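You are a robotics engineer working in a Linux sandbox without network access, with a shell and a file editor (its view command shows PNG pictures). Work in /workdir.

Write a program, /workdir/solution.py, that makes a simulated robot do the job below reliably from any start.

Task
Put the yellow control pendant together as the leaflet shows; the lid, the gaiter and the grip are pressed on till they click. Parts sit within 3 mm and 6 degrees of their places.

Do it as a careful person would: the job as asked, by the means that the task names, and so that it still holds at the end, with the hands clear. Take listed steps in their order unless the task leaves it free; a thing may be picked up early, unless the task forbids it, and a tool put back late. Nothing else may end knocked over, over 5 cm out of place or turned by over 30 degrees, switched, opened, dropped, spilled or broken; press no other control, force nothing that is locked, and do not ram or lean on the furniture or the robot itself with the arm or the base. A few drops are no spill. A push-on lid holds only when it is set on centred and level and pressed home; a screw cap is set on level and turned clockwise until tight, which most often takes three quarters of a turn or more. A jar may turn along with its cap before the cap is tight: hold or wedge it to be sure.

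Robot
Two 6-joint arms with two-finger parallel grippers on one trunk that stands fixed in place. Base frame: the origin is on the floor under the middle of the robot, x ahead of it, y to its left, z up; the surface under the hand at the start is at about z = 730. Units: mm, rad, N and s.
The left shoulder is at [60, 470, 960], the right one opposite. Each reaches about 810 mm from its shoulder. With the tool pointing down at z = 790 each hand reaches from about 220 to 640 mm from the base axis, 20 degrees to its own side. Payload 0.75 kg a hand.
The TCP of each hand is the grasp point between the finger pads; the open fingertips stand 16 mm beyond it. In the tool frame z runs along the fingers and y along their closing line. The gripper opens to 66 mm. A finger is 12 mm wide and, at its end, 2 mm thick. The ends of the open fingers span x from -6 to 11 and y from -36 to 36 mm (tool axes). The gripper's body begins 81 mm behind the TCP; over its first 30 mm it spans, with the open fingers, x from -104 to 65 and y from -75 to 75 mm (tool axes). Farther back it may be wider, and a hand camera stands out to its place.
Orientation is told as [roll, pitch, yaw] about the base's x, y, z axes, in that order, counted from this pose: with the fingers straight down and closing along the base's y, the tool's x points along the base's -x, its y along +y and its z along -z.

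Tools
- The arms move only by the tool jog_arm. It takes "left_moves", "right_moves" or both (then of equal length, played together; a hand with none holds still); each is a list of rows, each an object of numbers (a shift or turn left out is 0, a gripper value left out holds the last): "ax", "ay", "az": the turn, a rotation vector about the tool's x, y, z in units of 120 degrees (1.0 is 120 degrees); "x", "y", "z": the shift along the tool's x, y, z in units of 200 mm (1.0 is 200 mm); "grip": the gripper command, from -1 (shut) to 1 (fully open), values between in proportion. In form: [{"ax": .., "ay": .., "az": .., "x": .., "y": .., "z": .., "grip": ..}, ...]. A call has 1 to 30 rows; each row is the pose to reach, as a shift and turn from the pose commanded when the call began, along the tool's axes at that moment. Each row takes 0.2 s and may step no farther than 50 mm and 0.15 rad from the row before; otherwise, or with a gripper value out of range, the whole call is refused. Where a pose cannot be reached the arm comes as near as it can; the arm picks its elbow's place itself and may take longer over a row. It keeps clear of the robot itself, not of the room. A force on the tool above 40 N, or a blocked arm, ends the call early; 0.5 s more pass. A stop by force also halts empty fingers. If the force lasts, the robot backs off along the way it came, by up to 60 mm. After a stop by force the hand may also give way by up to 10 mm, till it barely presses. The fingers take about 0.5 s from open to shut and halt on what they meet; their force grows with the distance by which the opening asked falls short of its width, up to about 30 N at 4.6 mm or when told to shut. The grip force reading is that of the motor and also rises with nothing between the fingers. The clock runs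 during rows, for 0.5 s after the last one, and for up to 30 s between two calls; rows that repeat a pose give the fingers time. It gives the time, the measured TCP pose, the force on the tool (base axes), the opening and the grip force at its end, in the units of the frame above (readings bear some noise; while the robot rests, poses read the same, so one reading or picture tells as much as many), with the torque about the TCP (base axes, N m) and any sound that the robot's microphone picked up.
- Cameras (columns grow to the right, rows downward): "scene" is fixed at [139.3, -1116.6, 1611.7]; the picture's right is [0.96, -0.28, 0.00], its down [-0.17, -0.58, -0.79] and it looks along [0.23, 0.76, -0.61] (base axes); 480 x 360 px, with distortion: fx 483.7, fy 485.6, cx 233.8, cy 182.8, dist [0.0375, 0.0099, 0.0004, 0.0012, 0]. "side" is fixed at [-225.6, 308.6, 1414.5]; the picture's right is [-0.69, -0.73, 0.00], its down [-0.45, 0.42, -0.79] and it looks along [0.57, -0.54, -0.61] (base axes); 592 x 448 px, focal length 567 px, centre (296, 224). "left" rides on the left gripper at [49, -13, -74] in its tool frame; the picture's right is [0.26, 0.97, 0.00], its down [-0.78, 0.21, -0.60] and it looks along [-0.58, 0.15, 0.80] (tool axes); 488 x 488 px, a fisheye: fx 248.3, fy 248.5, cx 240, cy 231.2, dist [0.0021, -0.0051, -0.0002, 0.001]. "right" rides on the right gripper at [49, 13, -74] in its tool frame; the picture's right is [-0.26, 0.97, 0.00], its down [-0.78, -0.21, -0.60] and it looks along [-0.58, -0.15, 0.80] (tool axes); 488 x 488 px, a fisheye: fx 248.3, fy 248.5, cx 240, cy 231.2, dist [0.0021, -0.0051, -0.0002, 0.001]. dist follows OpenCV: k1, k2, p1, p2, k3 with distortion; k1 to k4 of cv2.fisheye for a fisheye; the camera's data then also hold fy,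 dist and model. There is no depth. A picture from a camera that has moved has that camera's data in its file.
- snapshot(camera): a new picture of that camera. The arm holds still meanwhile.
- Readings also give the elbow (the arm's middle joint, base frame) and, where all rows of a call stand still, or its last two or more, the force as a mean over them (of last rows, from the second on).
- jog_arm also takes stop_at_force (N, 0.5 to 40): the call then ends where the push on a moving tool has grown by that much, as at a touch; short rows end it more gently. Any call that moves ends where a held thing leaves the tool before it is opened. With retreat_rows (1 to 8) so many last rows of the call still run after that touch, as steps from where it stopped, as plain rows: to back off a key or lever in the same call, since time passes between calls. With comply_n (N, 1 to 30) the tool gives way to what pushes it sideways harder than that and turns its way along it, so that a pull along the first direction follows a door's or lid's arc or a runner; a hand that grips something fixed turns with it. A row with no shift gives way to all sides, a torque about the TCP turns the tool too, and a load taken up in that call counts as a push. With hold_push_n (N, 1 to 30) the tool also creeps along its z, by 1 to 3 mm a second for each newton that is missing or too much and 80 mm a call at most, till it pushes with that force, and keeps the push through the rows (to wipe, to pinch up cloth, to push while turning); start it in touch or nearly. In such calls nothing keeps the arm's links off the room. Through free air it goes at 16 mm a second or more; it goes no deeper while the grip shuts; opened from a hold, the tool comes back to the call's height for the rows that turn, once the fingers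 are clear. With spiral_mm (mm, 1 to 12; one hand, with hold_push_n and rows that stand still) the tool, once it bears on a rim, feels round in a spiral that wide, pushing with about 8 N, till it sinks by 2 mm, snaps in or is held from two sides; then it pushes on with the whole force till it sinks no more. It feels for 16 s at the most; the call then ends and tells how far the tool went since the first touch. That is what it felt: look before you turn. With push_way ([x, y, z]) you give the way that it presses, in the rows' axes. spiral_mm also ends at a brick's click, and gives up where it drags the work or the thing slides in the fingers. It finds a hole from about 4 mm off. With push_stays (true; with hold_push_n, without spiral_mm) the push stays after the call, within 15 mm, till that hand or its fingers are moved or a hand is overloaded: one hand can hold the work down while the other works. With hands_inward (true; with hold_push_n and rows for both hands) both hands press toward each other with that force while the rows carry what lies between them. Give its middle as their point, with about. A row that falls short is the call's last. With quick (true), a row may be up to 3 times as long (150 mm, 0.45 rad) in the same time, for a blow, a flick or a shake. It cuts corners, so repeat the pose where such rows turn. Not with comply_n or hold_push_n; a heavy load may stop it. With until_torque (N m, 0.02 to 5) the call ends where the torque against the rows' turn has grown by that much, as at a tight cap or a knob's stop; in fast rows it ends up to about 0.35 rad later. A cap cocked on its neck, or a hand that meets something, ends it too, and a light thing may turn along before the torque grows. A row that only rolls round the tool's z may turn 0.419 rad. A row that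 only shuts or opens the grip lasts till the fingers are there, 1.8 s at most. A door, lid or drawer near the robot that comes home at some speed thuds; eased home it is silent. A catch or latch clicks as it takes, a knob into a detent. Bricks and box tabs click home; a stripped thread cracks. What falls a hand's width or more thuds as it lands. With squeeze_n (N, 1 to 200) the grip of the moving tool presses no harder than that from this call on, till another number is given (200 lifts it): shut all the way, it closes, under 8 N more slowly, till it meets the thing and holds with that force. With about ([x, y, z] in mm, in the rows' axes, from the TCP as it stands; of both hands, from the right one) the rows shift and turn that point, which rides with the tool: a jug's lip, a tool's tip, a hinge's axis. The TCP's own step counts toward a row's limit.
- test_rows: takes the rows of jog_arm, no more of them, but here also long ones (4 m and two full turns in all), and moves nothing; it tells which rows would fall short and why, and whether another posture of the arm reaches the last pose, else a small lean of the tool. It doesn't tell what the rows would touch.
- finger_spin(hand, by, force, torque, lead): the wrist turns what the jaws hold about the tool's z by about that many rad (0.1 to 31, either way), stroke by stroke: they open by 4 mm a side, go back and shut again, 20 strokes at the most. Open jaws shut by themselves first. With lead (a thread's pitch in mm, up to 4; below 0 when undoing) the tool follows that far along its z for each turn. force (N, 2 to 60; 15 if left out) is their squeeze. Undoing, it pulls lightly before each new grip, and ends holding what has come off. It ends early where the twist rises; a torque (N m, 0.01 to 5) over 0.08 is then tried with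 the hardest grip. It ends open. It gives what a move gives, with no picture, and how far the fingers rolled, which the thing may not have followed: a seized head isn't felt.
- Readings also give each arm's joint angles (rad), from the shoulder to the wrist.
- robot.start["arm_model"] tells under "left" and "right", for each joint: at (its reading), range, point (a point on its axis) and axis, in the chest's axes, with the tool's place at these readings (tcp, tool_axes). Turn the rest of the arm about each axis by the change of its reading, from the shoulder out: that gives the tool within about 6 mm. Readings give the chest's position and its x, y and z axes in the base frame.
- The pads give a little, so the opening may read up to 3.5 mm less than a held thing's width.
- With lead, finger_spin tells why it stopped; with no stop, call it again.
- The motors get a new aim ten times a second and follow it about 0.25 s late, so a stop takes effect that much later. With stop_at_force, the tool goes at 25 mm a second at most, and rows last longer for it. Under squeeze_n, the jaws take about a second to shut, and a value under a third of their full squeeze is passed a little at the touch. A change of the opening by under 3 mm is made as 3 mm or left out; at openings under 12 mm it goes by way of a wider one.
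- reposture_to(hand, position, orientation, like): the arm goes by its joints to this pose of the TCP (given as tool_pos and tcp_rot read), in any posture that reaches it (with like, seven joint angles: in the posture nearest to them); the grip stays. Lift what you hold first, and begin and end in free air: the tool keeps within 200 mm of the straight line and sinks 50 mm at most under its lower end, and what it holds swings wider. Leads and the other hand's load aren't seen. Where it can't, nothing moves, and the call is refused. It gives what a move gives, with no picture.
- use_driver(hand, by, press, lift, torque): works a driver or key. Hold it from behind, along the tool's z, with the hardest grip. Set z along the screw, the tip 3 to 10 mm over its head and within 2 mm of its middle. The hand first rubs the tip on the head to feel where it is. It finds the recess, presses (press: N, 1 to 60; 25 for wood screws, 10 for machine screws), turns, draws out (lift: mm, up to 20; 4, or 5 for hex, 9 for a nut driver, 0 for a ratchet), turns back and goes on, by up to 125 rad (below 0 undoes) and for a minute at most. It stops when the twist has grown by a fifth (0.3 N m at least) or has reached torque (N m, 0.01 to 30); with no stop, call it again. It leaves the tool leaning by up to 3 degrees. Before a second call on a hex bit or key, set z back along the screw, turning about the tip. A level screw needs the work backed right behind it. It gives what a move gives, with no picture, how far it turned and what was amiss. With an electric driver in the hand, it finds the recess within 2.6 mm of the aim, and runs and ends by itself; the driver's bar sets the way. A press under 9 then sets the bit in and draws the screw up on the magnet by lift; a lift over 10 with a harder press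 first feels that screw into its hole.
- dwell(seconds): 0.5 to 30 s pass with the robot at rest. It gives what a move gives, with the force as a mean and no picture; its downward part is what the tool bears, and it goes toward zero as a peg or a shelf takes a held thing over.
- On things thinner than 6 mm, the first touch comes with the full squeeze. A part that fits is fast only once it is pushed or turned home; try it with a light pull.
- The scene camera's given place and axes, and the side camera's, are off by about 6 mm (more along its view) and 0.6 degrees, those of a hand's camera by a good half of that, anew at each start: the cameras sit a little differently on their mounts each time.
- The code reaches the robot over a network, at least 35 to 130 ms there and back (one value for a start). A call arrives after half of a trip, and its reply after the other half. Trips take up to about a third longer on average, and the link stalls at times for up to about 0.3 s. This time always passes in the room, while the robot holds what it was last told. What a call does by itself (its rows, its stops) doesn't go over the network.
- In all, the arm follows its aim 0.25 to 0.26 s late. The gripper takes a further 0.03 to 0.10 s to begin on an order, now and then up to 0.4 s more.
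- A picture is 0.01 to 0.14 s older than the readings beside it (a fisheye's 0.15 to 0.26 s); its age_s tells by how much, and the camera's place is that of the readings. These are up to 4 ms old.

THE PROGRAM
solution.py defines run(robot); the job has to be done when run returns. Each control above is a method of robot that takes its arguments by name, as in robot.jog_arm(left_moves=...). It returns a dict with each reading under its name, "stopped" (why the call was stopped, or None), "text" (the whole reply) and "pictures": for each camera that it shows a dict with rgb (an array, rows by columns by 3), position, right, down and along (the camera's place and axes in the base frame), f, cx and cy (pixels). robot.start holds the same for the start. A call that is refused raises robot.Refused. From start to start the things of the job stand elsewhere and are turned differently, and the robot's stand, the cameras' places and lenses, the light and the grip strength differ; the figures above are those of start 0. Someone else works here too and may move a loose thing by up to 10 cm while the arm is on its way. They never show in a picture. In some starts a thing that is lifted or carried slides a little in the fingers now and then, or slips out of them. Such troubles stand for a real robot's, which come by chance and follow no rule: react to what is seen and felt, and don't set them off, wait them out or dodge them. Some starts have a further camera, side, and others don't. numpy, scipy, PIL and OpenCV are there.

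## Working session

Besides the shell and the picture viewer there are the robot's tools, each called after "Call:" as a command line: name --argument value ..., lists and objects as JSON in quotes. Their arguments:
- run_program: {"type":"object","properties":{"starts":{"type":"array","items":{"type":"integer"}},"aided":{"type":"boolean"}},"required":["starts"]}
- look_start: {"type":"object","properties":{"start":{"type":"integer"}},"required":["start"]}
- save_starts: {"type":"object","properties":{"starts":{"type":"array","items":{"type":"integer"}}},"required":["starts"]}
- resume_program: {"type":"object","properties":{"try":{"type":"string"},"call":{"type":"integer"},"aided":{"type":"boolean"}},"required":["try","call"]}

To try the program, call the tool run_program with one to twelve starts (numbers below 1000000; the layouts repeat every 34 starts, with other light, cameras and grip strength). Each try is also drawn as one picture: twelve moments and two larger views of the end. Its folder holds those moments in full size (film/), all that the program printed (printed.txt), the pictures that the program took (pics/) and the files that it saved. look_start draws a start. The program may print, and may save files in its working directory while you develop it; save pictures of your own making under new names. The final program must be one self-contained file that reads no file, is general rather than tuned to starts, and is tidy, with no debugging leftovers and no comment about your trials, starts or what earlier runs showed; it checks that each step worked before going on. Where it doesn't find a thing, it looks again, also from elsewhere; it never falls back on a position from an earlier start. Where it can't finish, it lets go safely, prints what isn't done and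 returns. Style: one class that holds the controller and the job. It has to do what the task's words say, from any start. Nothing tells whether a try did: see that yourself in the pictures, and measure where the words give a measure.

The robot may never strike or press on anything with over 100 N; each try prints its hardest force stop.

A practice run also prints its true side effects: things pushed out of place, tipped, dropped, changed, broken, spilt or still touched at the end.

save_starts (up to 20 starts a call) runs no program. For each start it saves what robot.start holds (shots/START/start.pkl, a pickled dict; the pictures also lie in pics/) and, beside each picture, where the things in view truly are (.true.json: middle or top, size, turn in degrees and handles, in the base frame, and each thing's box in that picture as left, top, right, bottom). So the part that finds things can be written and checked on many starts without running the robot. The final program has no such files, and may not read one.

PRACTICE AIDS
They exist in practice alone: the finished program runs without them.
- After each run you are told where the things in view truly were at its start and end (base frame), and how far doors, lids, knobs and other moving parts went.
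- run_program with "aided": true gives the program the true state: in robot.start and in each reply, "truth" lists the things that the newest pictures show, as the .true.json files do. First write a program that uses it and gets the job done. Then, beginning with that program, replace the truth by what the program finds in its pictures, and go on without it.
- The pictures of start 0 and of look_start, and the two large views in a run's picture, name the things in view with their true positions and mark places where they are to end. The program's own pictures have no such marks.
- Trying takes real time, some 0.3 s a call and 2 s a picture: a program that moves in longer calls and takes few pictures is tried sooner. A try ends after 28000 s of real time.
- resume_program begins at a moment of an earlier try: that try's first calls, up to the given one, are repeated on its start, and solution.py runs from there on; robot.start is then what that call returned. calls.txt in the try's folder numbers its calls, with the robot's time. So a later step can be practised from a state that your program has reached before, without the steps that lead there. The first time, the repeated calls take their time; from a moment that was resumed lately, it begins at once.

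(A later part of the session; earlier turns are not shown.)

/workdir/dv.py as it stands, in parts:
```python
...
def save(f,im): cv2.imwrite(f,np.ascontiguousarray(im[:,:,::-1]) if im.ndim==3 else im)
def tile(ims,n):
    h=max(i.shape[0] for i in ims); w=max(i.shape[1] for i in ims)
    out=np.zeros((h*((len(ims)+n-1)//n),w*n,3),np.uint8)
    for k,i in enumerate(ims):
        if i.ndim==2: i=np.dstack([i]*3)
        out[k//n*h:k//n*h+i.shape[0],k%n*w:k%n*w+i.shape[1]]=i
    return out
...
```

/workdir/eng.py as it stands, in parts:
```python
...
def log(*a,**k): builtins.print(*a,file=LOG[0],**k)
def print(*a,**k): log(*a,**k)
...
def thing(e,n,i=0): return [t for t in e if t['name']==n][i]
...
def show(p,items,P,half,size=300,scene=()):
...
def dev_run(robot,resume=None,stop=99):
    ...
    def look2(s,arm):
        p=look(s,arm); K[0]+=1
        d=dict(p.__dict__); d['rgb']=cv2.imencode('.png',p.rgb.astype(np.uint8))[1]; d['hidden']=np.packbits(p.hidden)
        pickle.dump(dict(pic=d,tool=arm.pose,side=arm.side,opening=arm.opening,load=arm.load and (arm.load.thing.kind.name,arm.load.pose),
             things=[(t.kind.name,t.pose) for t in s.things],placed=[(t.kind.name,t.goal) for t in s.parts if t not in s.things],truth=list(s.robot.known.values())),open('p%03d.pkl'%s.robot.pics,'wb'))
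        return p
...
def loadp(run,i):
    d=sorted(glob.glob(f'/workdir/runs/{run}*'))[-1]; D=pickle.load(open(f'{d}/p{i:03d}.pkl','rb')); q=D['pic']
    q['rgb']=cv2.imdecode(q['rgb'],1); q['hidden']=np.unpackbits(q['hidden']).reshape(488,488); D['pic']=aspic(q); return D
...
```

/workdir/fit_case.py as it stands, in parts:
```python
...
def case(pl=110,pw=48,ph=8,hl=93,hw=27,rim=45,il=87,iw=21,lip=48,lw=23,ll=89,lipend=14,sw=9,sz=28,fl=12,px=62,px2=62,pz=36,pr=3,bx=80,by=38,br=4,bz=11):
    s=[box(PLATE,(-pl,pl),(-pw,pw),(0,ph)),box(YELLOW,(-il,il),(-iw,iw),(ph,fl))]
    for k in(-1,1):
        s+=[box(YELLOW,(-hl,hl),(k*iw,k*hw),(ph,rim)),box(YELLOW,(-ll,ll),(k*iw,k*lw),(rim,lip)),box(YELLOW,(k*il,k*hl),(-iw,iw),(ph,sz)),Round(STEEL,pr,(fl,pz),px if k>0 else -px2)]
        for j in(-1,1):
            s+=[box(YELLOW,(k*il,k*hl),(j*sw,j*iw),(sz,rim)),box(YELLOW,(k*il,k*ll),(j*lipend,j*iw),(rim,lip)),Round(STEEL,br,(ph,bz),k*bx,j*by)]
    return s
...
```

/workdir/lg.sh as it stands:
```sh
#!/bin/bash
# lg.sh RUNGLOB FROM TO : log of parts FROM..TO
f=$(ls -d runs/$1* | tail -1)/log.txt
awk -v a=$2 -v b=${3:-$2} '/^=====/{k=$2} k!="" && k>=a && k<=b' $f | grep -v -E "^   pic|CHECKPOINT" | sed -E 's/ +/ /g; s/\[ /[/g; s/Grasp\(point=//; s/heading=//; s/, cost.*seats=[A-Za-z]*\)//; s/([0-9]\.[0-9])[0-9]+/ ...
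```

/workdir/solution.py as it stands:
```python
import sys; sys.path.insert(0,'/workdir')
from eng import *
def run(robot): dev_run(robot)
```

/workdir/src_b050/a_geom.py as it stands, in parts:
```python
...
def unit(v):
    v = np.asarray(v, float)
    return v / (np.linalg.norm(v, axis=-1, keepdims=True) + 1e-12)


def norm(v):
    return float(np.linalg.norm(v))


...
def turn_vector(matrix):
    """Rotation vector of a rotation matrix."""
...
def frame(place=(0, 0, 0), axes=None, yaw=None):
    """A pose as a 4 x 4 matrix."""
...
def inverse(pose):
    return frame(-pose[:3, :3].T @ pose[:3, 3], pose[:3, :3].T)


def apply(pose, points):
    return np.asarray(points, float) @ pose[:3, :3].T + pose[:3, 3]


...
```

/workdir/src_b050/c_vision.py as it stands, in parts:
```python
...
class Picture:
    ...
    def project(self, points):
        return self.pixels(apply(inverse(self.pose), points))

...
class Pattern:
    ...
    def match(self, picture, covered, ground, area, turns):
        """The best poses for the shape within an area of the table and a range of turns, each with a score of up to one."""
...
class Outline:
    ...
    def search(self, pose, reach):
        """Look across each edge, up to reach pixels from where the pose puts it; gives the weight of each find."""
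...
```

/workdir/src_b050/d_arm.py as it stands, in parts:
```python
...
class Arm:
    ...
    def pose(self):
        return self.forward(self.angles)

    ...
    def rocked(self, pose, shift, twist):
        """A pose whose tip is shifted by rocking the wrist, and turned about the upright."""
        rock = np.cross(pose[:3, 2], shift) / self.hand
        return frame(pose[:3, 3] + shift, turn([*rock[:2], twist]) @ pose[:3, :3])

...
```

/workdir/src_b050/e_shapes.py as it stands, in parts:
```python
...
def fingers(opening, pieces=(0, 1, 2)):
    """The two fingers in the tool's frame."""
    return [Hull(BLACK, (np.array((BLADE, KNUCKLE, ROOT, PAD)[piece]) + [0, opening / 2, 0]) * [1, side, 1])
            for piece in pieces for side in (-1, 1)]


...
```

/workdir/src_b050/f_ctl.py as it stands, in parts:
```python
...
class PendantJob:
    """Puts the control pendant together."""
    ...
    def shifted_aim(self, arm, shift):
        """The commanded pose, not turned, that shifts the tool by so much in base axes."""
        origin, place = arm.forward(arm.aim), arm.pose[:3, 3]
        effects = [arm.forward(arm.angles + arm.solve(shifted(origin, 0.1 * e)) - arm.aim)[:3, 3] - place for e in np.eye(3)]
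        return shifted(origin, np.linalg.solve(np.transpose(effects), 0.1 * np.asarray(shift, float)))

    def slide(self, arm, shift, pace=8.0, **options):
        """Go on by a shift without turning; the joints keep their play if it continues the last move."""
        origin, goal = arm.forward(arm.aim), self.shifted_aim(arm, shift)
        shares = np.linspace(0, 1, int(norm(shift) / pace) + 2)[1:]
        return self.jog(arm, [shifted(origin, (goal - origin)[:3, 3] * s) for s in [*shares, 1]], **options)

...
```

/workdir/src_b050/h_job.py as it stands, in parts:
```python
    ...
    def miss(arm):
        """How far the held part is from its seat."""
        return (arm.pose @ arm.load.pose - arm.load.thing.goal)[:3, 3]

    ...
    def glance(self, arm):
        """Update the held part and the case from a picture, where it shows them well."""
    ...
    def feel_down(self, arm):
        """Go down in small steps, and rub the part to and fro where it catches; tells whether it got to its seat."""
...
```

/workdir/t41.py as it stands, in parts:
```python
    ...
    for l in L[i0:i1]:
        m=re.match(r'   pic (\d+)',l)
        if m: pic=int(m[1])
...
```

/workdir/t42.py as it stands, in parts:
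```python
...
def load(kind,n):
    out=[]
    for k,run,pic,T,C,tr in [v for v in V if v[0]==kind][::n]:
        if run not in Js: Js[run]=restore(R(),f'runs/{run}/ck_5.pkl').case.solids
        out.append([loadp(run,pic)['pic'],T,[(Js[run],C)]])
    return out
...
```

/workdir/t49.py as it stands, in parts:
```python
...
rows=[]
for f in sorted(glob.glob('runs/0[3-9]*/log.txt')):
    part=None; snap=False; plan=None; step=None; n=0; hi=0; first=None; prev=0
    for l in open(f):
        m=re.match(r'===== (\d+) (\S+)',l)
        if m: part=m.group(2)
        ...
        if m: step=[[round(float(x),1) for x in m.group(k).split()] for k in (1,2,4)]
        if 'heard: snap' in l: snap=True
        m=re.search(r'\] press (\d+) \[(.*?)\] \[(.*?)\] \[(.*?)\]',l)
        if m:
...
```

```bash
cd /workdir && cat src/d_arm.py | sed -n 1,111p; cat rs.sh; grep CHECKPOINT runs/051_start25[034]/log.txt | grep " 7 "
```

```text
# ---------------------------------------------------------------- arms

JOINT_LIMITS = np.array([(-2.9, 2.9), (-1.7, 1.208), (0.48, 2.85), (-2.55, 2.55), (0.25, 2.13), (-2.92, 2.92)])
MOUNT_SPREAD = np.array([3, 3, 3, 0.008, 0.008, 0.008])
OFFSET_SPREAD = 0.03
WRIST_REACH = 599.0


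class Arm:
    """What is known of one arm: its links, its readings, their errors and the seat of its camera."""

    def __init__(self, side, start):
        model = start["arm_model"][side]
        shoulder, elbow, wrist = np.array(model["point"])[[1, 3, 5]]
        self.side, self.shoulder = side, shoulder + start["chest position"]
        self.upper, self.fore, self.hand = norm(elbow - shoulder), norm(wrist - elbow), norm(model["tcp"] - wrist)
        self.crank = np.arcsin(np.cross(UP, unit(elbow - shoulder)) @ model["axis"][1]) - model["at"][1]
        self.offsets, self.sightings, self.load = np.zeros(6), [], None
        self.read(start)
        self.aim = self.reading + self.sag(self.reading)
        self.mount = inverse(self.forward(self.reading)) @ Picture(start["pictures"][side]).pose
        self.finger_sighting = inverse(self.mount), np.diag(1 / MOUNT_SPREAD)
        self.elbow_way = 1

    def read(self, reply):
        axes = Rotation.from_euler("xyz", reply[self.side + "_tcp_rot"]).as_matrix() @ TOOL_DOWN
        self.reading = self.solve(frame(reply[self.side + "_tool_pos"], axes))
        self.opening = reply[self.side + "_grip_width"]
        self.force = np.array(reply.get(self.side + "_mean force", reply[self.side + "_ft_force"]))

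    @property
    def angles(self):
        return self.reading + self.error(self.reading)

    @property
    def pose(self):
        return self.forward(self.angles)

    def forward(self, q):
        """The tool's pose at some joint angles."""
        waist = about_z(q[0])
        forearm = waist @ about_y(q[1] + q[2])
        axes = forearm @ about_z(q[3]) @ about_y(q[4]) @ about_z(q[5])
        elbow = self.shoulder + self.upper * (waist @ about_y(q[1] + self.crank))[:, 2]
        return frame(elbow + self.fore * forearm[:, 2] + self.hand * axes[:, 2], axes)

    def solve(self, pose):
        """The joint angles of a pose; out of reach they are those of the stretched arm."""
        x, y, z = pose[:3, 3] - self.hand * pose[:3, 2] - self.shoulder
        cosine = (x * x + y * y + z * z - self.upper ** 2 - self.fore ** 2) / (2 * self.upper * self.fore)
        bend = np.arccos(min(1, max(-1, cosine)))
        rise = np.arctan2(self.fore * np.sin(bend), self.upper + self.fore * np.cos(bend))
        arm = np.arctan2(y, x), np.arctan2(np.hypot(x, y), z) - rise - self.crank, bend + self.crank
        wrist = (about_z(arm[0]) @ about_y(arm[1] + arm[2])).T @ pose[:3, :3]
        return np.array([*arm, np.arctan2(wrist[1, 2], wrist[0, 2]), np.arccos(min(1, max(-1, wrist[2, 2]))),
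                         np.arctan2(wrist[2, 1], -wrist[2, 0])])

    def room(self, q):
        """How far the nearest joint is from the end of its range."""
        reading = q - self.offsets
        return float(min((reading - JOINT_LIMITS[:, 0]).min(), (JOINT_LIMITS[:, 1] - reading).min()))

    def spare(self, pose):
        """How much farther out than a pose the arm could reach."""
        x, y, z = apply(pose, [0, 0, -self.hand]) - self.shoulder
        return float(np.sqrt(max(WRIST_REACH ** 2 - z * z, 0)) - np.hypot(x, y))

    def nearest(self, pose, inward=0.0):
        """The joint angles of a pose, drawn toward the shoulder as far as it is out of reach, or farther."""
        way = unit((apply(pose, [0, 0, -self.hand]) - self.shoulder) * [1, 1, 0])
        return self.solve(shifted(pose, way * min(self.spare(pose), -inward)))

    def rates(self, q):
        """How the tool's point moves with each joint."""
        place = self.forward(q)[:3, 3]
        return np.stack([(self.forward(q + 1e-4 * e)[:3, 3] - place) / 1e-4 for e in np.eye(6)], 1)

    def wrist(self, q):
        return apply(self.forward(q), [0, 0, -self.hand])

    def rocked(self, pose, shift, twist):
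        """A pose whose tip is shifted by rocking the wrist, and turned about the upright."""
        rock = np.cross(pose[:3, 2], shift) / self.hand
        return frame(pose[:3, 3] + shift, turn([*rock[:2], twist]) @ pose[:3, :3])

    def stretch(self, q):
        """The level distance from the shoulder to the wrist."""
        return self.upper * np.sin(q[1] + self.crank) + self.fore * np.sin(q[1] + q[2])

    def error(self, q):
        """By how much the joints truly stand beyond their readings; the shoulder bends as the arm stretches."""
        return self.offsets + [0, 2.5e-5 * (self.stretch(q) - 500), 0, 0, 0, 0]

    def sag(self, q):
        """By how much the joints' aims must lead them to bear the arm's weight."""
        return np.array([0, -4.3e-5 * self.stretch(q), -0.009, 0, 0, 0])

    def play(self, q):
        """By how much the joints' aims must lead them to overcome friction."""
        return np.array([0.003, 2.5e-5 * self.stretch(q), 0.008, 0.0035, 0.0035, 0.0035])

    def misfits(self, change, case):
        """How badly the sightings agree with a change to the offsets and the camera's seat."""
        mount, (seen, sure) = self.mount @ step(change[6:]), self.finger_sighting
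        misses = [(self.offsets + change[:6]) / OFFSET_SPREAD, sure @ gap(seen, inverse(mount))]
        for reading, seen, sure in self.sightings:
            camera = self.forward(reading + self.error(reading) + change[:6]) @ mount
            misses.append(sure @ gap(seen, inverse(camera) @ case))
        return np.concatenate(misses)
#!/bin/bash
# rs.sh RUN N [STOP] : dev solution that resumes at checkpoint N of RUN
printf "import sys; sys.path.insert(0,'/workdir')\nfrom eng import *\ndef run(robot): dev_run(robot,'/workdir/runs/$1/ck_$2.pkl',${3:-99})\n" > /workdir/solution.py
grep "CHECKPOINT $2 " /workdir/runs/$1/log.txt
runs/051_start250/log.txt:CHECKPOINT 7 call 431
runs/051_start253/log.txt:CHECKPOINT 7 call 401
runs/051_start254/log.txt:CHECKPOINT 7 call 474
```

```bash
cd /workdir && cat > probe_lid.py <<'E'
from eng import *
def probe(s,arm):
    def cm(): return s.case.pose[:3,:3].T@s.miss(arm)
    for h in (40,15,9):
        if s.miss(arm)[2]>h+1.5: s.slide(arm,h*UP-s.miss(arm)*[.6,.6,1])
    s.feel_down(arm); print('PROBE first',cm(),arm.force)
    for dx,dy in [(0,0),(1,0),(-1,0),(2,0),(-2,0),(3,0),(-3,0),(0.5,0),(-0.5,0),(1.5,0),(-1.5,0),(0,1),(0,-1),(0,0)]:
        for _ in range(8):
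            if s.miss(arm)[2]>4.2: break
            s.slide(arm,1.2*UP)
        want=s.case.pose[:3,:3]@[dx,dy,0]
        for k in range(40):
            off=(s.miss(arm)-want)*[1,1,0]
            free=arm.force[2]<2.5 and s.miss(arm)[2]>3.8
            stride=0 if norm(off)>.5 and k<6 else .8
            aim=s.shifted_aim(arm,-stride*UP)
            if norm(off)>.4 and arm.force@unit(off)<3 and arm.force[2]<3: aim=arm.rocked(aim,-unit(off)*min(.6*norm(off),1.5),0)
            s.jog(arm,[aim]*2)
            if arm.force[2]>6.5: break
        print('PROBE',dx,dy,'->',cm(),'F',s.case.pose[:3,:3].T@arm.force,k,(turn_vector(s.case.pose[:3,:3].T@(arm.pose@arm.load.pose)[:3,:3]@np.eye(3)) if 0 else gap(arm.load.thing.goal,arm.pose@arm.load.pose)[3:])*1e3,'click',s.clicked)
        s.glance(arm)
        if s.clicked: break
    raise SystemExit
def go(robot,ck):
    PendantJob.lower=probe
    try: dev_run(robot,ck)
    except SystemExit: pass
E
printf "import sys; sys.path.insert(0,'/workdir')\nfrom probe_lid import *\ndef run(robot): go(robot,'/workdir/runs/051_start250/ck_7.pkl')\n" > solution.py
```

```text
(no output)
```

Call:
resume_program --try "051_start250" --call 431 --aided true

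```text
start 250: the program ran to its end; ended at 1157 s after 401 calls; force stops 0; side effects: cp lid is still touched; picture: runs/052_start250/film.png
truly, at the start (base frame, mm): pendant case middle [420.0, -160.0, 754.0], turned -90.0 degrees; slot grommet middle [415.0, -390.0, 739.0], turned -154.0 degrees; damper ring middle [275.0, -230.0, 736.0], turned -44.0 degrees; slot grommet middle [303.0, -357.0, 739.0], turned 94.0 degrees; damper ring middle [350.0, -309.0, 736.0], turned 138.0 degrees; joystick board middle [429.0, 151.0, 777.0], turned 101.0 degrees; rubber keypad middle [527.0, -231.0, 744.0], turned 114.0 degrees; lid gasket middle [516.0, 97.0, 744.0], turned -84.0 degrees; clamp collar middle [284.0, -114.0, 734.0], turned -155.0 degrees; pendant lid middle [271.0, 86.0, 738.0], turned -82.0 degrees; stick gaiter middle [528.0, -74.0, 747.0], turned -27.0 degrees; stick grip middle [377.0, -492.0, 743.0], turned -95.0 degrees; wooden board rest middle [478.0, 93.0, 736.0], turned -84.0 degrees; pendant leaflet middle [696.0, -204.0, 863.0], turned -83.0 degrees
truly, at the end (base frame, mm): pendant case middle [420.0, -160.0, 754.0], turned -90.0 degrees; slot grommet middle [420.0, -250.0, 765.0], turned -90.0 degrees; damper ring middle [420.0, -98.0, 752.0], turned -34.0 degrees; slot grommet middle [420.0, -70.0, 765.0], turned -90.0 degrees; damper ring middle [420.0, -222.0, 752.0], turned 98.0 degrees; joystick board middle [419.0, -161.0, 795.0], turned -90.0 degrees; rubber keypad middle [419.0, -136.0, 774.0], turned -90.0 degrees; lid gasket middle [420.0, -161.0, 776.0], turned 90.0 degrees; clamp collar middle [284.0, -114.0, 734.0], turned -155.0 degrees; pendant lid middle [420.0, -161.0, 781.0], turned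 -90.0 degrees; stick gaiter middle [528.0, -74.0, 747.0], turned -27.0 degrees; stick grip middle [377.0, -492.0, 743.0], turned -95.0 degrees; pendant leaflet middle [696.0, -204.0, 863.0], turned -83.0 degrees; wooden board rest middle [478.0, 94.0, 736.0], turned -84.0 degrees
```

```bash
cd /workdir; grep "PROBE\|SOUND\|MOVED\|STOP" runs/052_start250/log.txt | sed -E 's/ +/ /g; s/\[ /[/g; s/([0-9]\.[0-9])[0-9]+/\1/g' | cut -c1-130
```

```text
PROBE first [-0.7 0.4 1.5] [-0.7 -0.4 3.7]
PROBE 0 0 -> [-0.4 0.1 0.6] F [0.1 -0.9 7.4] 17 [11.1 -6.7 -2.0] click False
PROBE 1 0 -> [-0.6 0.2 2.2] F [-0.1 -0.3 8.6 ] 19 [9.1 -13.2 5.2] click False
PROBE -1 0 -> [-0.8 0.1 2.3] F [-0.4 -0.3 6.8 ] 9 [7.0 -7.2 2.3] click False
PROBE 2 0 -> [-0.6 0.2 2.2] F [-3.4 1.0 7.6] 17 [4.0 -9.4 4.1] click False
PROBE -2 0 -> [-1.8 0.6 1.7] F [0.7 0.1 7.2 ] 15 [-1.8 6.6 2.7] click False
PROBE 3 0 -> [-0.1 -0.1 2.4] F [-0.2 -0.9 7.3 ] 20 [0.8 -20.1 2.2] click False
PROBE -3 0 -> [-1.6 0.6 2.6] F [4.9 -3.7 8.2] 12 [-9.8 13.3 4.8] click False
PROBE 0.5 0 -> [-0.1 0.2 2.4] F [-0.6 -1.3 6.6] 23 [5.3 -29.1 3.4] click False
PROBE -0.5 0 -> [-0.4 -0.0 2.3] F [-0.8 0.4 8.6 ] 9 [6.3 -11.4 3.7] click False
PROBE 1.5 0 -> [-0.3 -0.2 2.2] F [-2.5 0.5 7.0] 17 [10.7 -14.3 6.0] click False
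PROBE -1.5 0 -> [-1.3 0.5 2.4] F [2.2 -1.6 7.4 ] 15 [7.1 9.4 3.8] click False
PROBE 0 1 -> [-0.5 0.6 2.9 ] F [1.9 -5.5 7.2] 14 [12.7 -14.9 2.1] click False
PROBE 0 -1 -> [-0.5 -0.2 2.5] F [-1.2 -0.2 6.6 ] 24 [8.5 -11.8 3.7] click False
PROBE 0 0 -> [-0.3 0.1 2.9] F [-2.6 -0.2 6.5] 14 [15.7 -19.3 6.6] click False
```

```bash
cd /workdir && cat > t50.py <<'E'
from eng import *
rows=[]
for f in sorted(glob.glob('runs/0[3-9]*/log.txt')):
    part=None; snap=False; n=0; pic=None; first=None; hi=0
    for l in open(f):
        m=re.match(r'===== (\d+) (\S+)',l)
        if m: part=m.group(2)
        if part!='lid': continue
        m=re.match(r'   pic (\d+)',l)
        if m: pic=int(m.group(1))
        if 'heard: snap' in l: snap=True
        m=re.search(r'\] press (\d+) \[(.*?)\] \[(.*?)\] \[(.*?)\]',l)
        if m:
            n+=1; first=first or pic
            if snap:
                try: D=pickle.load(open(f.replace('log.txt','p%03d.pkl'%first),'rb'))
                except Exception: break
                if not D['load']: break
                tips=apply(inverse(D['load'][1]),np.array([(x,y,15.5) for x in(-3,7) for y in(-27,27)]))
                rows.append((round(tips[:,2].min(),1),n,int(m.group(1)),f.split('/')[1][:3]+':'+f.split('/')[1][9:])); break
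for r in sorted(rows): builtins.print('%.1f n%d F%d %s'%r,end=' | ')
E
python t50.py
```

```text
3.3 n3 F26 047:204 | 3.4 n5 F36 039:134 | 3.4 n32 F50 051:253 | 3.6 n5 F35 051:250 | 3.7 n4 F31 043:205 | 3.7 n4 F31 049:246 | 3.9 n3 F26 032:106 | 4.0 n5 F36 038:131 | 4.1 n3 F26 043:210 | 4.1 n20 F20 047:223 | 4.2 n2 F20 040:158 | 4.3 n3 F26 047:219 | 4.3 n6 F41 038:132 | 4.4 n2 F20 039:138 | 4.4 n2 F20 051:260 | 4.5 n1 F12 047:237 | 4.5 n2 F20 031:111 | 4.6 n2 F20 047:218 | 4.6 n2 F20 051:258 | 4.6 n3 F26 049:245 | 4.7 n1 F12 038:133 | 4.7 n2 F20 035:120 | 4.7 n2 F20 038:130 | 4.7 n2 F20 043:214 | 4.7 n31 F35 051:254 | 4.8 n1 F12 033:116 | 4.8 n1 F12 034:113 | 4.8 n2 F20 031:110 | 4.8 n2 F20 040:154 | 4.8 n2 F20 043:213 | 4.8 n2 F20 049:247 | 4.8 n3 F26 035:118 | 4.9 n2 F20 033:117 | 5.0 n1 F12 033:112 | 5.0 n1 F12 040:159 | 5.0 n3 F26 039:153 | 5.1 n2 F20 043:212 | 5.2 n1 F12 033:114 | 5.2 n1 F12 051:257 | 5.2 n2 F20 049:242 | 5.2 n2 F20 051:255 | 5.3 n1 F12 047:206 | 5.3 n2 F20 031:109 | 5.3 n2 F20 051:251 | 5.4 n1 F12 047:228 | 5.4 n2 F20 035:123 | 5.4 n2 F20 039:136 | 5.4 n2 F20 047:224 | 5.4 n2 F20 051:259 | 5.4 n3 F26 030:105 | 5.4 n3 F26 047:220 | 5.5 n1 F12 039:135 | 5.5 n2 F20 049:238 | 5.5 n2 F20 051:256 | 5.6 n1 F12 040:183 | 5.7 n1 F12 049:241 | 5.7 n2 F20 051:261 | 5.8 n1 F12 035:121 | 6.0 n1 F12 033:113 | 6.0 n1 F12 038:128 | 6.3 n1 F12 043:215 | 6.3 n2 F20 038:129 | 6.3 n2 F20 040:161 | 7.2 n2 F20 051:252 | 8.3 n2 F20 047:216 | 
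```

```bash
cd /workdir; cat pv.py; python pv.py 051_start253 420 104 105 106
```

```text
# pv.py RUN size ids... : raw pictures (turned upright)
from eng import *
import sys
size=int(sys.argv[2]); ims=[]
for a in sys.argv[3:]:
    run,i=a.split(':') if ':' in a else (sys.argv[1],a)
    D=loadp(run,int(i)); im=cv2.resize(gam(D['pic'].rgb)[::-1,::-1][50:,25:463],(size,size),interpolation=cv2.INTER_AREA); cv2.putText(im,a,(4,16),0,.5,(255,255,0),1); ims.append(im)
dv.save('v/a.png',dv.tile(ims,min(len(ims),max(1,1400//size))))
```

View /workdir/v/a.png

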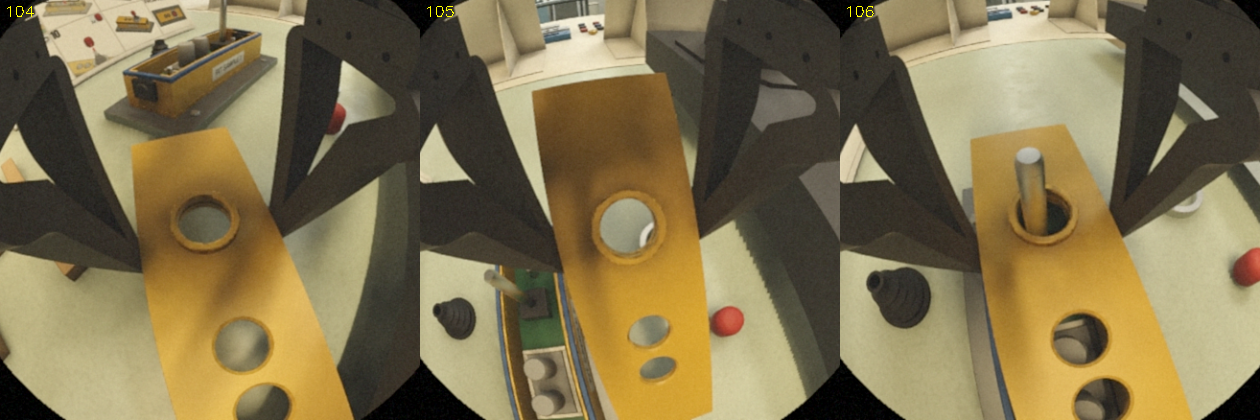

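```bash
cd /workdir && cat > t51.py <<'E'
import glob,re,collections,numpy as np
S=collections.defaultdict(list); bad=collections.defaultdict(list)
for f in sorted(glob.glob('runs/0[45]*/log.txt')):
    if f[5:8] in('044','045','046','048','052'): continue
    part=None
    for l in open(f):
        m=re.match(r'===== (\d+) (.+) cpu',l)
        if m: part=m.group(2)
        m=re.match(r'   pic (\d+)',l)
        if m: pic=int(m.group(1))
        m=re.search(r'\] load (\S+) (\S+) (None|\[.*\])',l)
        if m:
            S[part].append(float(m.group(1)))
            if m.group(3)=='None': bad[part].append('%s:%s:%d'%(f[5:8],f.split('/')[1][9:],pic))
            elif abs(float(m.group(3)[1:-1].split()[4]))>80: bad[part].append('%s:%s:%d(%s,%d)'%(f[5:8],f.split('/')[1][9:],pic,m.group(1),float(m.group(3)[1:-1].split()[4])))
for p,v in S.items(): print(p,len(v),np.percentile(v,[1,5,25,50]).round(2),len(bad[p]),bad[p][:14])
E
python t51.py
```

```text
slot grommet 469 [0.37 0.47 0.64 0.77] 0 []
damper ring 588 [0.25 0.27 0.51 0.65] 21 ['040:158:46', '040:161:44', '047:204:52', '047:218:57', '047:220:54', '047:223:50', '047:224:50', '047:237:47', '049:242:45', '049:243:119', '049:243:120', '049:244:211', '049:244:230', '049:247:48']
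joystick board 273 [0.51 0.65 0.73 0.78] 1 ['047:228:51(0.556,-156)']
keypad 231 [0.25 0.25 0.38 0.5 ] 17 ['043:210:68(0.636,-85)', '043:213:71', '043:213:72', '047:206:73', '047:221:68', '047:223:78', '047:237:65', '047:237:66(0.274,-89)', '049:242:101', '049:242:107', '049:247:79', '051:252:68', '051:255:66', '051:256:61(0.642,95)']
gasket 398 [0.74 0.78 0.88 0.94] 1 ['047:221:75(0.988,-85)']
lid 227 [0.25 0.26 0.78 0.81] 20 ['040:158:94', '047:221:121(0.467,-206)', '047:221:122(0.271,-214)', '047:221:123(0.261,-210)', '047:221:124(0.251,-202)', '047:221:125', '047:221:126', '047:221:127', '047:221:128', '047:221:136(0.734,-221)', '047:221:137', '047:221:138', '047:221:146(0.767,-189)', '047:221:147(0.727,-190)']
gaiter 208 [0.84 0.91 0.95 0.95] 0 []
collar 153 [0.25 0.25 0.46 0.54] 9 ['040:161:100', '047:223:131', '047:223:132', '047:223:133', '047:223:135', '051:257:114', '051:257:115', '051:257:116', '051:257:118']
grip 216 [0.76 0.84 0.92 0.94] 0 []
```

```bash
cd /workdir && sed -i 's/bad\[p\]\[:14\]/bad[p][14:] if p=="lid" else ""/' t51.py && python t51.py | grep lid; python pv.py 051_start253 280 040_start158:94 047_start221:121 047_start221:125 047_start221:136 047_start221:137; grep -n "load\|pic 9[2-5]" runs/040_start158/log.txt | sed -n '/pic 92/,/pic 95/p' | cut -c1-140
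```

```text
lid 227 [0.25 0.26 0.78 0.81] 20 ['047:221:148(0.683,-175)', '047:221:149(0.464,-310)', '049:239:135', '051:253:105', '051:257:98(0.831,93)', '051:260:85']
494:   pic 92 call 435
499:   pic 93 call 443
500:[775.5] load 0.657 True [ 0.36 -0.02  0.33 -3.71  3.74  6.09] 26.0
503:   pic 94 call 445
504:[781.5] load 0.25 False None 24.4
511:   pic 95 call 454
```

View /workdir/v/a.png

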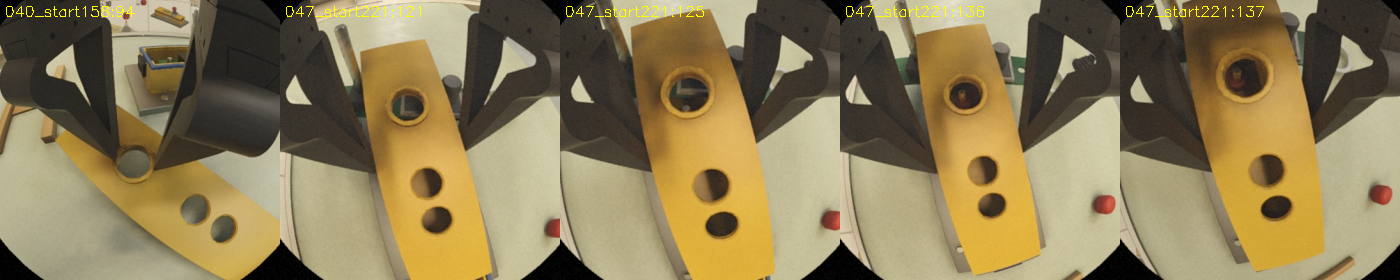

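```bash
cd /workdir && ls runs/051_start253/film | head -20; python - <<'E'
from eng import *
ims=[]
for i in (88,90,91,97,98):
    D=loadp('051_start253',i); builtins.print(i,D['side'],D['tool'][:3,3],D['load'] and D['load'][0])
E
python pv.py 051_start253 460 89 90 91
```

```text
00_0s.png
01_43s.png
02_80s.png
03_158s.png
04_229s.png
05_333s.png
06_459s.png
07_634s.png
08_849s.png
09_1062s.png
10_1241s.png
11_1391s.png
88 right [263.73 -58.6  939.46] None
90 left [217.23  -5.2  788.67] lid
91 right [233.58 -45.51 938.38] None
97 right [260.05 -59.32 936.42] None
98 left [230.24 -14.37 795.12] None
```

View /workdir/v/a.png

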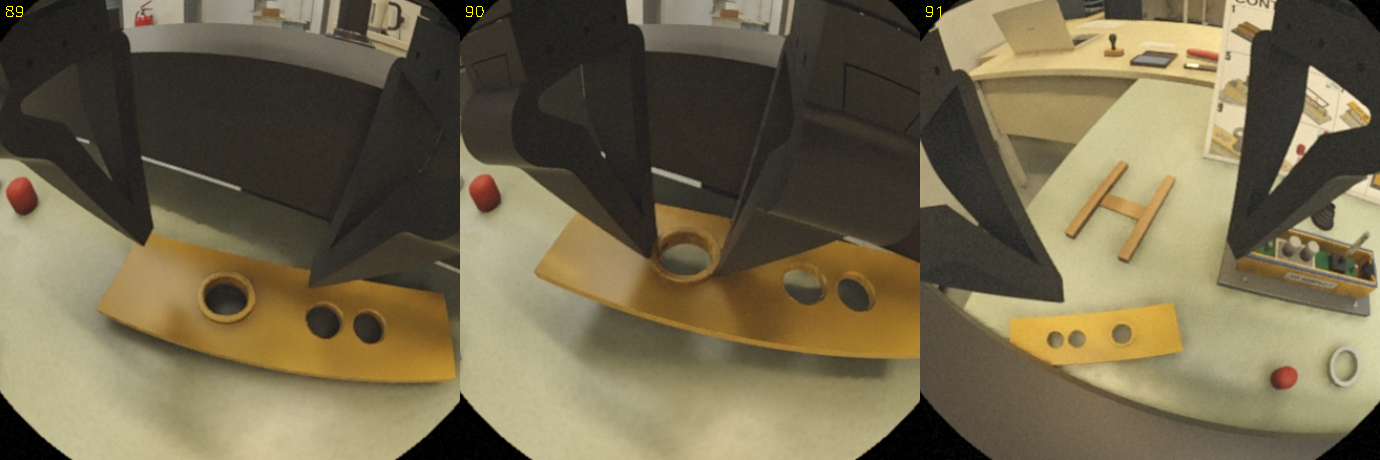

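```bash
cd /workdir && grep -h -o "SLIP \(lid\|gasket\|joystick board\).*" -H runs/0[345]*/log.txt | sed -E 's/runs\///; s/_start/:/; s/\/log.txt:SLIP//; s/ +/ /g; s/\.[0-9]*//g' | tr '\n' ';'; echo; grep -n "SLIP\|PLAN gasket" runs/043_start210/log.txt | cut -c1-140; tail -5 runs/042_start210/printed.txt; grep -c . runs/042_start210/calls.txt; grep -n "left the tool" runs/042_start210/calls.txt | cut -c1-200
```

```text
031:110 joystick board [472 155 796 ];035:119 gasket [402 -4 774];035:119 gasket [405 -2 779];035:119 gasket [399 -3 778];035:119 gasket [400 -4 779];035:120 gasket [487 -56 882];035:120 gasket [ 533 -280 770];035:120 gasket [ 471 -239 894];035:120 lid [ 427 -150 863];038:132 gasket [ 418 -166 830];039:138 lid [329 89 785];039:153 lid [353 49 863];040:183 joystick board [ 523 -141 824];046:210 gasket [318 -38 780];047:216 gasket [343 51 857];047:221 gasket [473 -88 878];047:221 lid [ 545 -110 803];049:239 gasket [340 43 811];049:239 lid [ 418 -141 795];049:242 lid [ 404 -137 885];051:253 lid [253 -21 799];051:253 lid [275 -32 801];
389:[576.7] PLAN gasket right 1.51 (0, 0, 0.5) 54 26.1 None
Stopped: the gasket slipped out of the fingers. Not fitted: gasket, lid, gaiter, collar, grip
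410
```

```bash
cd /workdir && ./lg.sh 051_start257 8 | head -22; echo; ./lg.sh 051_start255 5; grep -n "MOVED rubber" runs/051_start255/log.txt; python - <<'E'
from eng import *
D=loadp('051_start253',89); p=D['pic']
# rays through marked pixels of the displayed picture (460 px, turned) onto the plane x=151
for name,(u,v) in dict(wall_top=(260,52),band_top=(260,24),wall_low=(240,186)).items():
    col=487-(25+u*438/460); row=487-(50+v*438/460)
    g=np.stack(np.meshgrid(np.arange(-300,300,2.),np.arange(650,900,1.)),-1).reshape(-1,2); P=np.c_[np.full(len(g),151-5.),g]
    k=np.linalg.norm(p.project(P)-[col,row],axis=1); builtins.print(name,P[k.argmin()],k.min().round(1))
E
```

```text
===== 8 gaiter cpu 94
[902.9] PLAN gaiter right -0.2 (0, 0, 30.3) 14 0.0 None
[902.9] travel right [355.2 -445.2 804.2] 1 30.0
[908.8] locate gaiter 0.9 0.9 [-0.3 2.0 3.0 0.0 -0.0 0.0]
[915.7] at grasp [-0.3 -0.4 -1.0] [0.4 0.2 0.8]
 STOP 525 stopped in row 3 (right hand): the force on the tool passed its limit at 53 N (the readings are from after the stop); the commanded pose is 
[917.2] BAD GRASP 12.6
[919.8] TROUBLE the fingers got no good hold of the gaiter TRUE [-308.6 205.1 -51.9] yaw -7 tilt 0 at [354.0, -446.0, 747.0]
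[919.8] PLAN gaiter right 0.0 (0, 0, 30.3) 14 10.0 None
[919.8] travel right [353.2 -447.4 807.5] 1 30.0
[925.0] locate gaiter 0.9 0.9 [-0.2 -0.5 -0.2 -0.1 0.0 -0.0]
[934.3] at grasp [0.6 -0.5 0.3] [1. -0.2 2. ]
[936.3] closed 12.2 14.9 [0.4 -0.4 1.0] [0.7 -0.3 1.6]
[937.6] load 0.9 True [-0.2 0.0 0.6 -19.1 2.0 -2.3] 12.2
[937.6] travel right [398.2 -74.6 891.7] 2 30.0
[942.8] load 0.9 True [-0.0 0.0 0.1 -4.2 0.4 -0.5] 12.2
[942.8] locate case 0.8 0.8 [-0.0 0.0 0.1 -3.9 -3.0 6.6]
[949.8] load 0.9 True [0.0 -0.0 0.0 -0.0 0.0 -0.0] 12.2
[949.8] locate case 0.8 0.8 [-0.2 -0.3 -0.0 0.2 2.4 -4.3]
[952.5] lined up [-0.1 0.2 56.8] [4.0 -1.1 9.8 ]
[953.9] down 40 [0.2 0.9 39.0] [0.5 0. 1.1] 12.2
[954.9] down 32 [-0.1 0.9 31.8] [1.3 -0.1 0.7] 12.2

===== 5 keypad cpu 49
[529.5] PLAN keypad right 0.1 (12, 0, 15.5) 16 19.0 None
[529.5] travel right [446.2 -329.6 797.6] 3 30.0
[535.5] locate keypad 0.5 0.5 [-0.6 0.2 -0.3 -0.4 0.0 2.4]
[545.6] at grasp [-0.1 0.4 0.6] [-2.4 -1. 1.1]
[547.8] closed 14.5 12.5 [0.9 1.1 -0.0] [-1.8 -0.9 0.8]
[549.2] load 0.7 True [-0.5 -0.3 -0.4 -5.0 -14.9 -11.1] 14.5
[549.2] travel right [544.9 -97.3 871.5] 3 30.0
[558.1] load 0.2 False None 14.5
[558.1] locate case 0.6 0.6 [0.9 -0.1 -0.3 1.0 0.9 -2.7]
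[569.4] load 0.3 False [0.7 0.2 -0.5 1.7 -17.8 -1.4 ] 14.5
[569.4] locate case 0.7 0.7 [-0.1 0.2 0.1 -1.5 -3.4 -0.8]
[577.7] lined up [0.4 0.0 8.2 ] [5.1 -5.8 0.4]
[578.7] down 6 [0.5 0.5 5.4] [-0.5 -0.7 1.4] 14.5
[579.7] step 0 [0.1 0.3 4.8] [0.7 0.2 0.7] 14.5 [-7.8 4.8 0.8]
[580.7] step 1.1 [0.0 0.4 4.2] [1.7 0. -0.3] 14.5 [-7.8 4.8 0.8 ]
[581.7] step 1.1 [0.1 0.5 3.8] [0.7 0.4 1.2] 14.5 [-7.9 6.7 1.3]
[582.7] step 1.1 [0.2 0.7 3.5] [0.5 0.7 1.6] 14.5 [-7.8 8.5 -0.9]
[583.7] step 0 [-0.0 0.7 3.2] [0.1 -0.2 0.2] 14.5 [-7.7 6.7 -1.6]
[584.6] step 1.1 [0.5 0.9 1.9] [0.5 0.2 1.1] 14.5 [-8.8 8.5 -1.0]
[585.6] step 1.1 [-0.6 0.4 0.9] [-2.2 -1.9 1.7] 14.5 [-5.7 4.8 -3.3]
[586.6] step 1.1 [-0.6 0.3 0.8] [0.6 -0.3 4.3] 14.5 [-5.7 4.8 -3.4]
[586.6] load 0.3 False [0.4 0.1 -0.2 0.3 -8.3 -1.9] 14.5
[586.6] end [-0.6 0.3 0.8]
 MOVED rubber keypad [545.0, -83.0, 778.0] 85.0 1 -> [542.0, -83.0, 776.0] 87.0 10
[593.0] locate case 0.7 0.7 [0.1 -0.2 -0.3 2. 1.4 -0.0]
[593.0] SEAT keypad 1 0.4 0.5 [0. 0.5 0.2 -1.5 -1.8 -6.7] 0.7 TRUE [0.3 -1.7 2.5] yaw -3 tilt 10 at [542.0, -83.0, 776.0]
[593.0] travel right [547.9 -145.7 864.5] 1 22.6
[596.4] locate case 0.8 0.8 [0.3 -0.1 0.0 -5.5 -0.9 0.7]
[596.4] SEAT keypad 2 0.4 0.5 [0.3 -0.5 0.6 5.0 3.9 0.6 ] 1.0 TRUE [0.3 -1.7 2.5] yaw -3 tilt 10 at [542.0, -83.0, 776.0]
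[596.4] travel right [514.7 -52.1 846.7] 3 30.0
[603.9] locate case 0.8 0.8 [-0.8 0.5 -0.2 2.8 0.7 7.4]
[603.9] SEAT keypad 3 0.4 0.4 [0.1 -0.5 -0.2 24.2 -1.3 6.1] 1.3 TRUE [0.3 -1.7 2.5] yaw -3 tilt 10 at [542.0, -83.0, 776.0]
[603.9] perch 0.4 0.3 5.2
[603.9] perch 0.4 0.4 13.1
364:   MOVED rubber keypad [545.0, -83.0, 778.0] 85.0 1 -> [542.0, -83.0, 776.0] 87.0 10
466:   MOVED rubber keypad [542.0, -83.0, 776.0] 87.0 10 -> [544.0, -83.0, 774.0] 89.0 0
wall_top [146. -24. 837.] 1.5
band_top [146. -24. 852.] 1.0
wall_low [146. -30. 754.] 1.3
```

```bash
cd /workdir && grep -n "pic \|SEAT keypad" runs/051_start255/log.txt | sed -n '/pic 65 /,/pic 72 /p' | cut -c1-60 | tr '\n' ' '; python - <<'E'
from eng import *
ims=[]
for i in (66,67,68,69,70,71):
    D=loadp('051_start255',i); p=D['pic']
    case=[q for n,q in D['things'] if n=='case'][0]
    if D['load']: T=D['tool']@D['load'][1]
    else: T=case@frame((KEYS,0,30))
    im=show(p,[(KEYPAD.solids,T)],apply(T,[0,0,12]),38,330,[(fingers(round(D['opening'])),D['tool'])]+([] if D['load'] else [(CASE.solids,case)])); cv2.putText(im,str(i),(4,16),0,.5,(255,255,0),1); ims.append(im)
dv.save('v/a.png',dv.tile(ims,3))
E
```

```text
342:   pic 65 call 310 345:   pic 66 call 313 348:   pic 67 call 319 361:   pic 68 call 332 365:   pic 69 call 336 367:[593.0] SEAT keypad 1 0.486 0.501 [ 0.    0.5   0.27 -1. 369:   pic 70 call 338 371:[596.4] SEAT keypad 2 0.478 0.506 [ 0.3  -0.51  0.6   5. 373:   pic 71 call 340 375:[603.9] SEAT keypad 3 0.405 0.415 [ 0.13 -0.59 -0.24 24. 381:   pic 72 call 342 
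```

View /workdir/v/a.png

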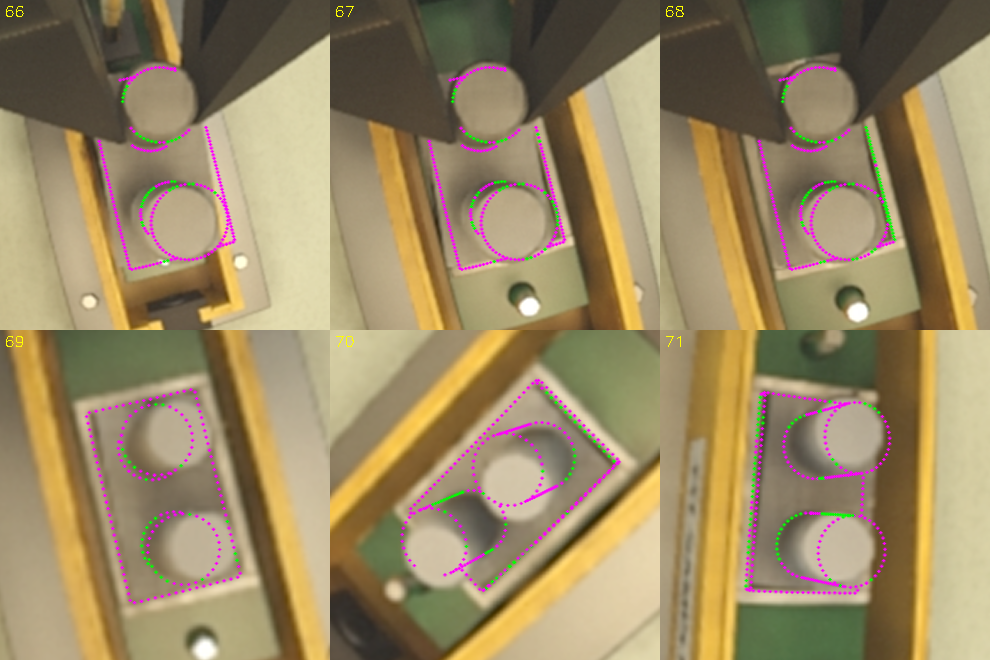

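```bash
cd /workdir && sed -n '/^def information_in/,/^$/p' src/a_geom.py src/c_vision.py; sed -n '/^class Outline/,$p' src/c_vision.py | head -150
```

```text
def information_in(pose, spread, pivot):
    """The information matrix of a pose that may shift and turn so much about a point and along the axes of its parent."""
    rates = np.kron(np.eye(2), pose[:3, :3])
    rates[:3, 3:] = np.cross(pose[:3, :3].T, pivot - pose[:3, 3]).T
    return rates.T @ np.diag(np.asarray(spread, float) ** -2) @ rates

class Outline:
    """The edges of a shape that a picture should show, and where it does show them."""

    def __init__(self, picture, solids, pose, scene=(), spacing=3.0):
        eye = picture.pose[:3, 3]
        local_eye = apply(inverse(pose), eye)
        parts = []
        for solid in solids:
            pitch = spacing * max(norm(solid.middle - local_eye), 60) / picture.focal[0]
            parts += solid.edges(local_eye, pitch)
        points, tangents = (np.vstack(part) for part in zip(*parts))
        world = apply(pose, points)
        pixels = picture.project(world)
        along = picture.project(apply(pose, points + 0.1 * tangents)) - pixels
        distance = np.linalg.norm(world - eye, axis=1)
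        keep = picture.shows(pixels) & (np.linalg.norm(along, axis=1) > 0.025 * picture.focal[0] / distance)
        scene = [(solids, pose), *scene]
        keep[keep] = cast(scene, eye, unit(world[keep] - eye))[0] > distance[keep] - 0.25
        points, pixels, across = points[keep], pixels[keep], unit(along[keep])[:, ::-1] * [1, -1]
        sides = np.vstack([pixels - 0.9 * across, pixels + 0.9 * across])
        _, colour, normal = cast(scene, eye, picture.rays(sides))
        tones = TONES[colour] + np.outer(normal[:, 2].clip(0, 1) - 1, [0.45, 0, 0])
        (colour_a, colour_b), (tone_a, tone_b) = np.split(colour, 2), np.split(tones, 2)
        contrast = (tone_b - tone_a) * TONE_WEIGHT
        crease = colour_a == colour_b
        either_way = np.isin([colour_a, colour_b], (GREY, STEEL)).any(0) & ~np.isin([colour_a, colour_b], (TABLE, WHITE)).any(0)
        contrast[either_way, 0] = 0.101
        keep = (np.linalg.norm(contrast, axis=1) > 0.1) & ~(crease & (colour_a != YELLOW) & (colour_a != GREY))
        keep &= (colour_a != MIRROR) & (colour_b != MIRROR)
        self.picture, self.points, self.pixels, self.across = picture, points[keep], pixels[keep], across[keep]
        self.contrast, self.either_way = contrast[keep], either_way[keep]
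        self.trust = (np.where(crease, 0.4, 1.0) * EDGE_TRUST[[colour_a, colour_b]].min(0))[keep]
        self.found = self.pixels

    def search(self, pose, reach):
        """Look across each edge, up to reach pixels from where the pose puts it; gives the weight of each find."""
        pixels = self.picture.project(apply(pose, self.points))
        offsets = np.arange(-2 * round(reach) - 7, 2 * round(reach) + 8) / 2
        spots = pixels[:, None] + offsets[None, :, None] * self.across[:, None]
        along = self.across[:, None, ::-1] * [1, -1]
        profile = sum(self.picture.sample(spots + k * along) for k in (-1, 0, 1)) / 3
        tones = tone(profile) * TONE_WEIGHT
        change = (tones[:, 6:] - tones[:, :-6])[:, 2:-2]
        change[self.either_way, :, 0] = np.abs(change[self.either_way, :, 0])
        size = np.linalg.norm(self.contrast, axis=1)
        match = np.einsum("nkc,nc->nk", change, self.contrast / size[:, None])
        match = np.clip(match / np.minimum(size, 0.35)[:, None], 0, None) ** 0.7
        match *= np.clip(np.einsum("nkc,nc->nk", unit(change), unit(self.contrast)), 0, 1)
        match *= self.picture.shows(spots[:, 5:-5])
        best = (match * np.exp(-0.5 * (offsets[5:-5] / reach) ** 2)).argmax(1)
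        rows = np.arange(len(best))
        way = unit(profile[rows, best + 8] - profile[rows, best + 2])
        slope = np.einsum("nkc,nc->nk", profile[:, 2:] - profile[:, :-2], way)
        window = best[:, None] + 4 + np.arange(-3, 4)
        peak = window[rows, slope[rows[:, None], window].argmax(1)]
        before, top, after = (slope[rows, peak + k] for k in (-1, 0, 1))
        fine = np.clip((before - after) / (2 * np.minimum(before + after - 2 * top, -1e-3)), -1, 1)
        self.found = pixels + (offsets[peak + 1] + fine / 2)[:, None] * self.across
        self.quality = np.clip((match[rows, best] - 0.25) / 0.5, 0, 1)  # dev
        return self.trust * np.clip((match[rows, best] - 0.25) / 0.5, 0, 1)

    def misses(self, pose):
        return np.sum((self.picture.project(apply(pose, self.points)) - self.found) * self.across, 1)


def fit_shape(pictures, solids, guess, spread, scene=(), reaches=(6, 4, 2.5, 1.5)):
    """Move a shape till its edges match one or more pictures; spread tells how sure the guess is, in its own axes.

    Gives the pose, the share of edges that agree, and the information matrix.
    """
    def misses(at):
        return np.concatenate([outline.misses(at) for outline in outlines])

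    spread = np.asarray(spread, float)
    prior = np.diag(spread ** -2.0) if spread.ndim == 1 else spread
    pose, nudges = guess, np.diag([0.02] * 3 + [2e-4] * 3)
    for reach in reaches:
        outlines = [Outline(picture, solids, pose, scene) for picture in np.atleast_1d(pictures)]
        outlines = [outline for outline in outlines if len(outline.points) >= 8]
        if not outlines:
            return guess, 0.0, prior
        weights = np.concatenate([outline.search(pose, reach) for outline in outlines])
        for scale in np.geomspace(reach / 2, max(reach / 5, 0.45), 4):
            miss = misses(pose)
            rates = np.stack([(misses(pose @ step(n)) - miss) / n.sum() for n in nudges], 1)
            weight = weights / (1 + (miss / scale) ** 2) ** 2 / EDGE_NOISE ** 2
            information = rates.T @ (weight[:, None] * rates) + prior
            pose = pose @ step(-np.linalg.solve(information, rates.T @ (weight * miss) + prior @ gap(guess, pose)))
    agreement = weights @ (np.abs(misses(pose)) < 1.1) / (sum(outline.trust.sum() for outline in outlines) + 4)
    return pose, float(agreement), information
```

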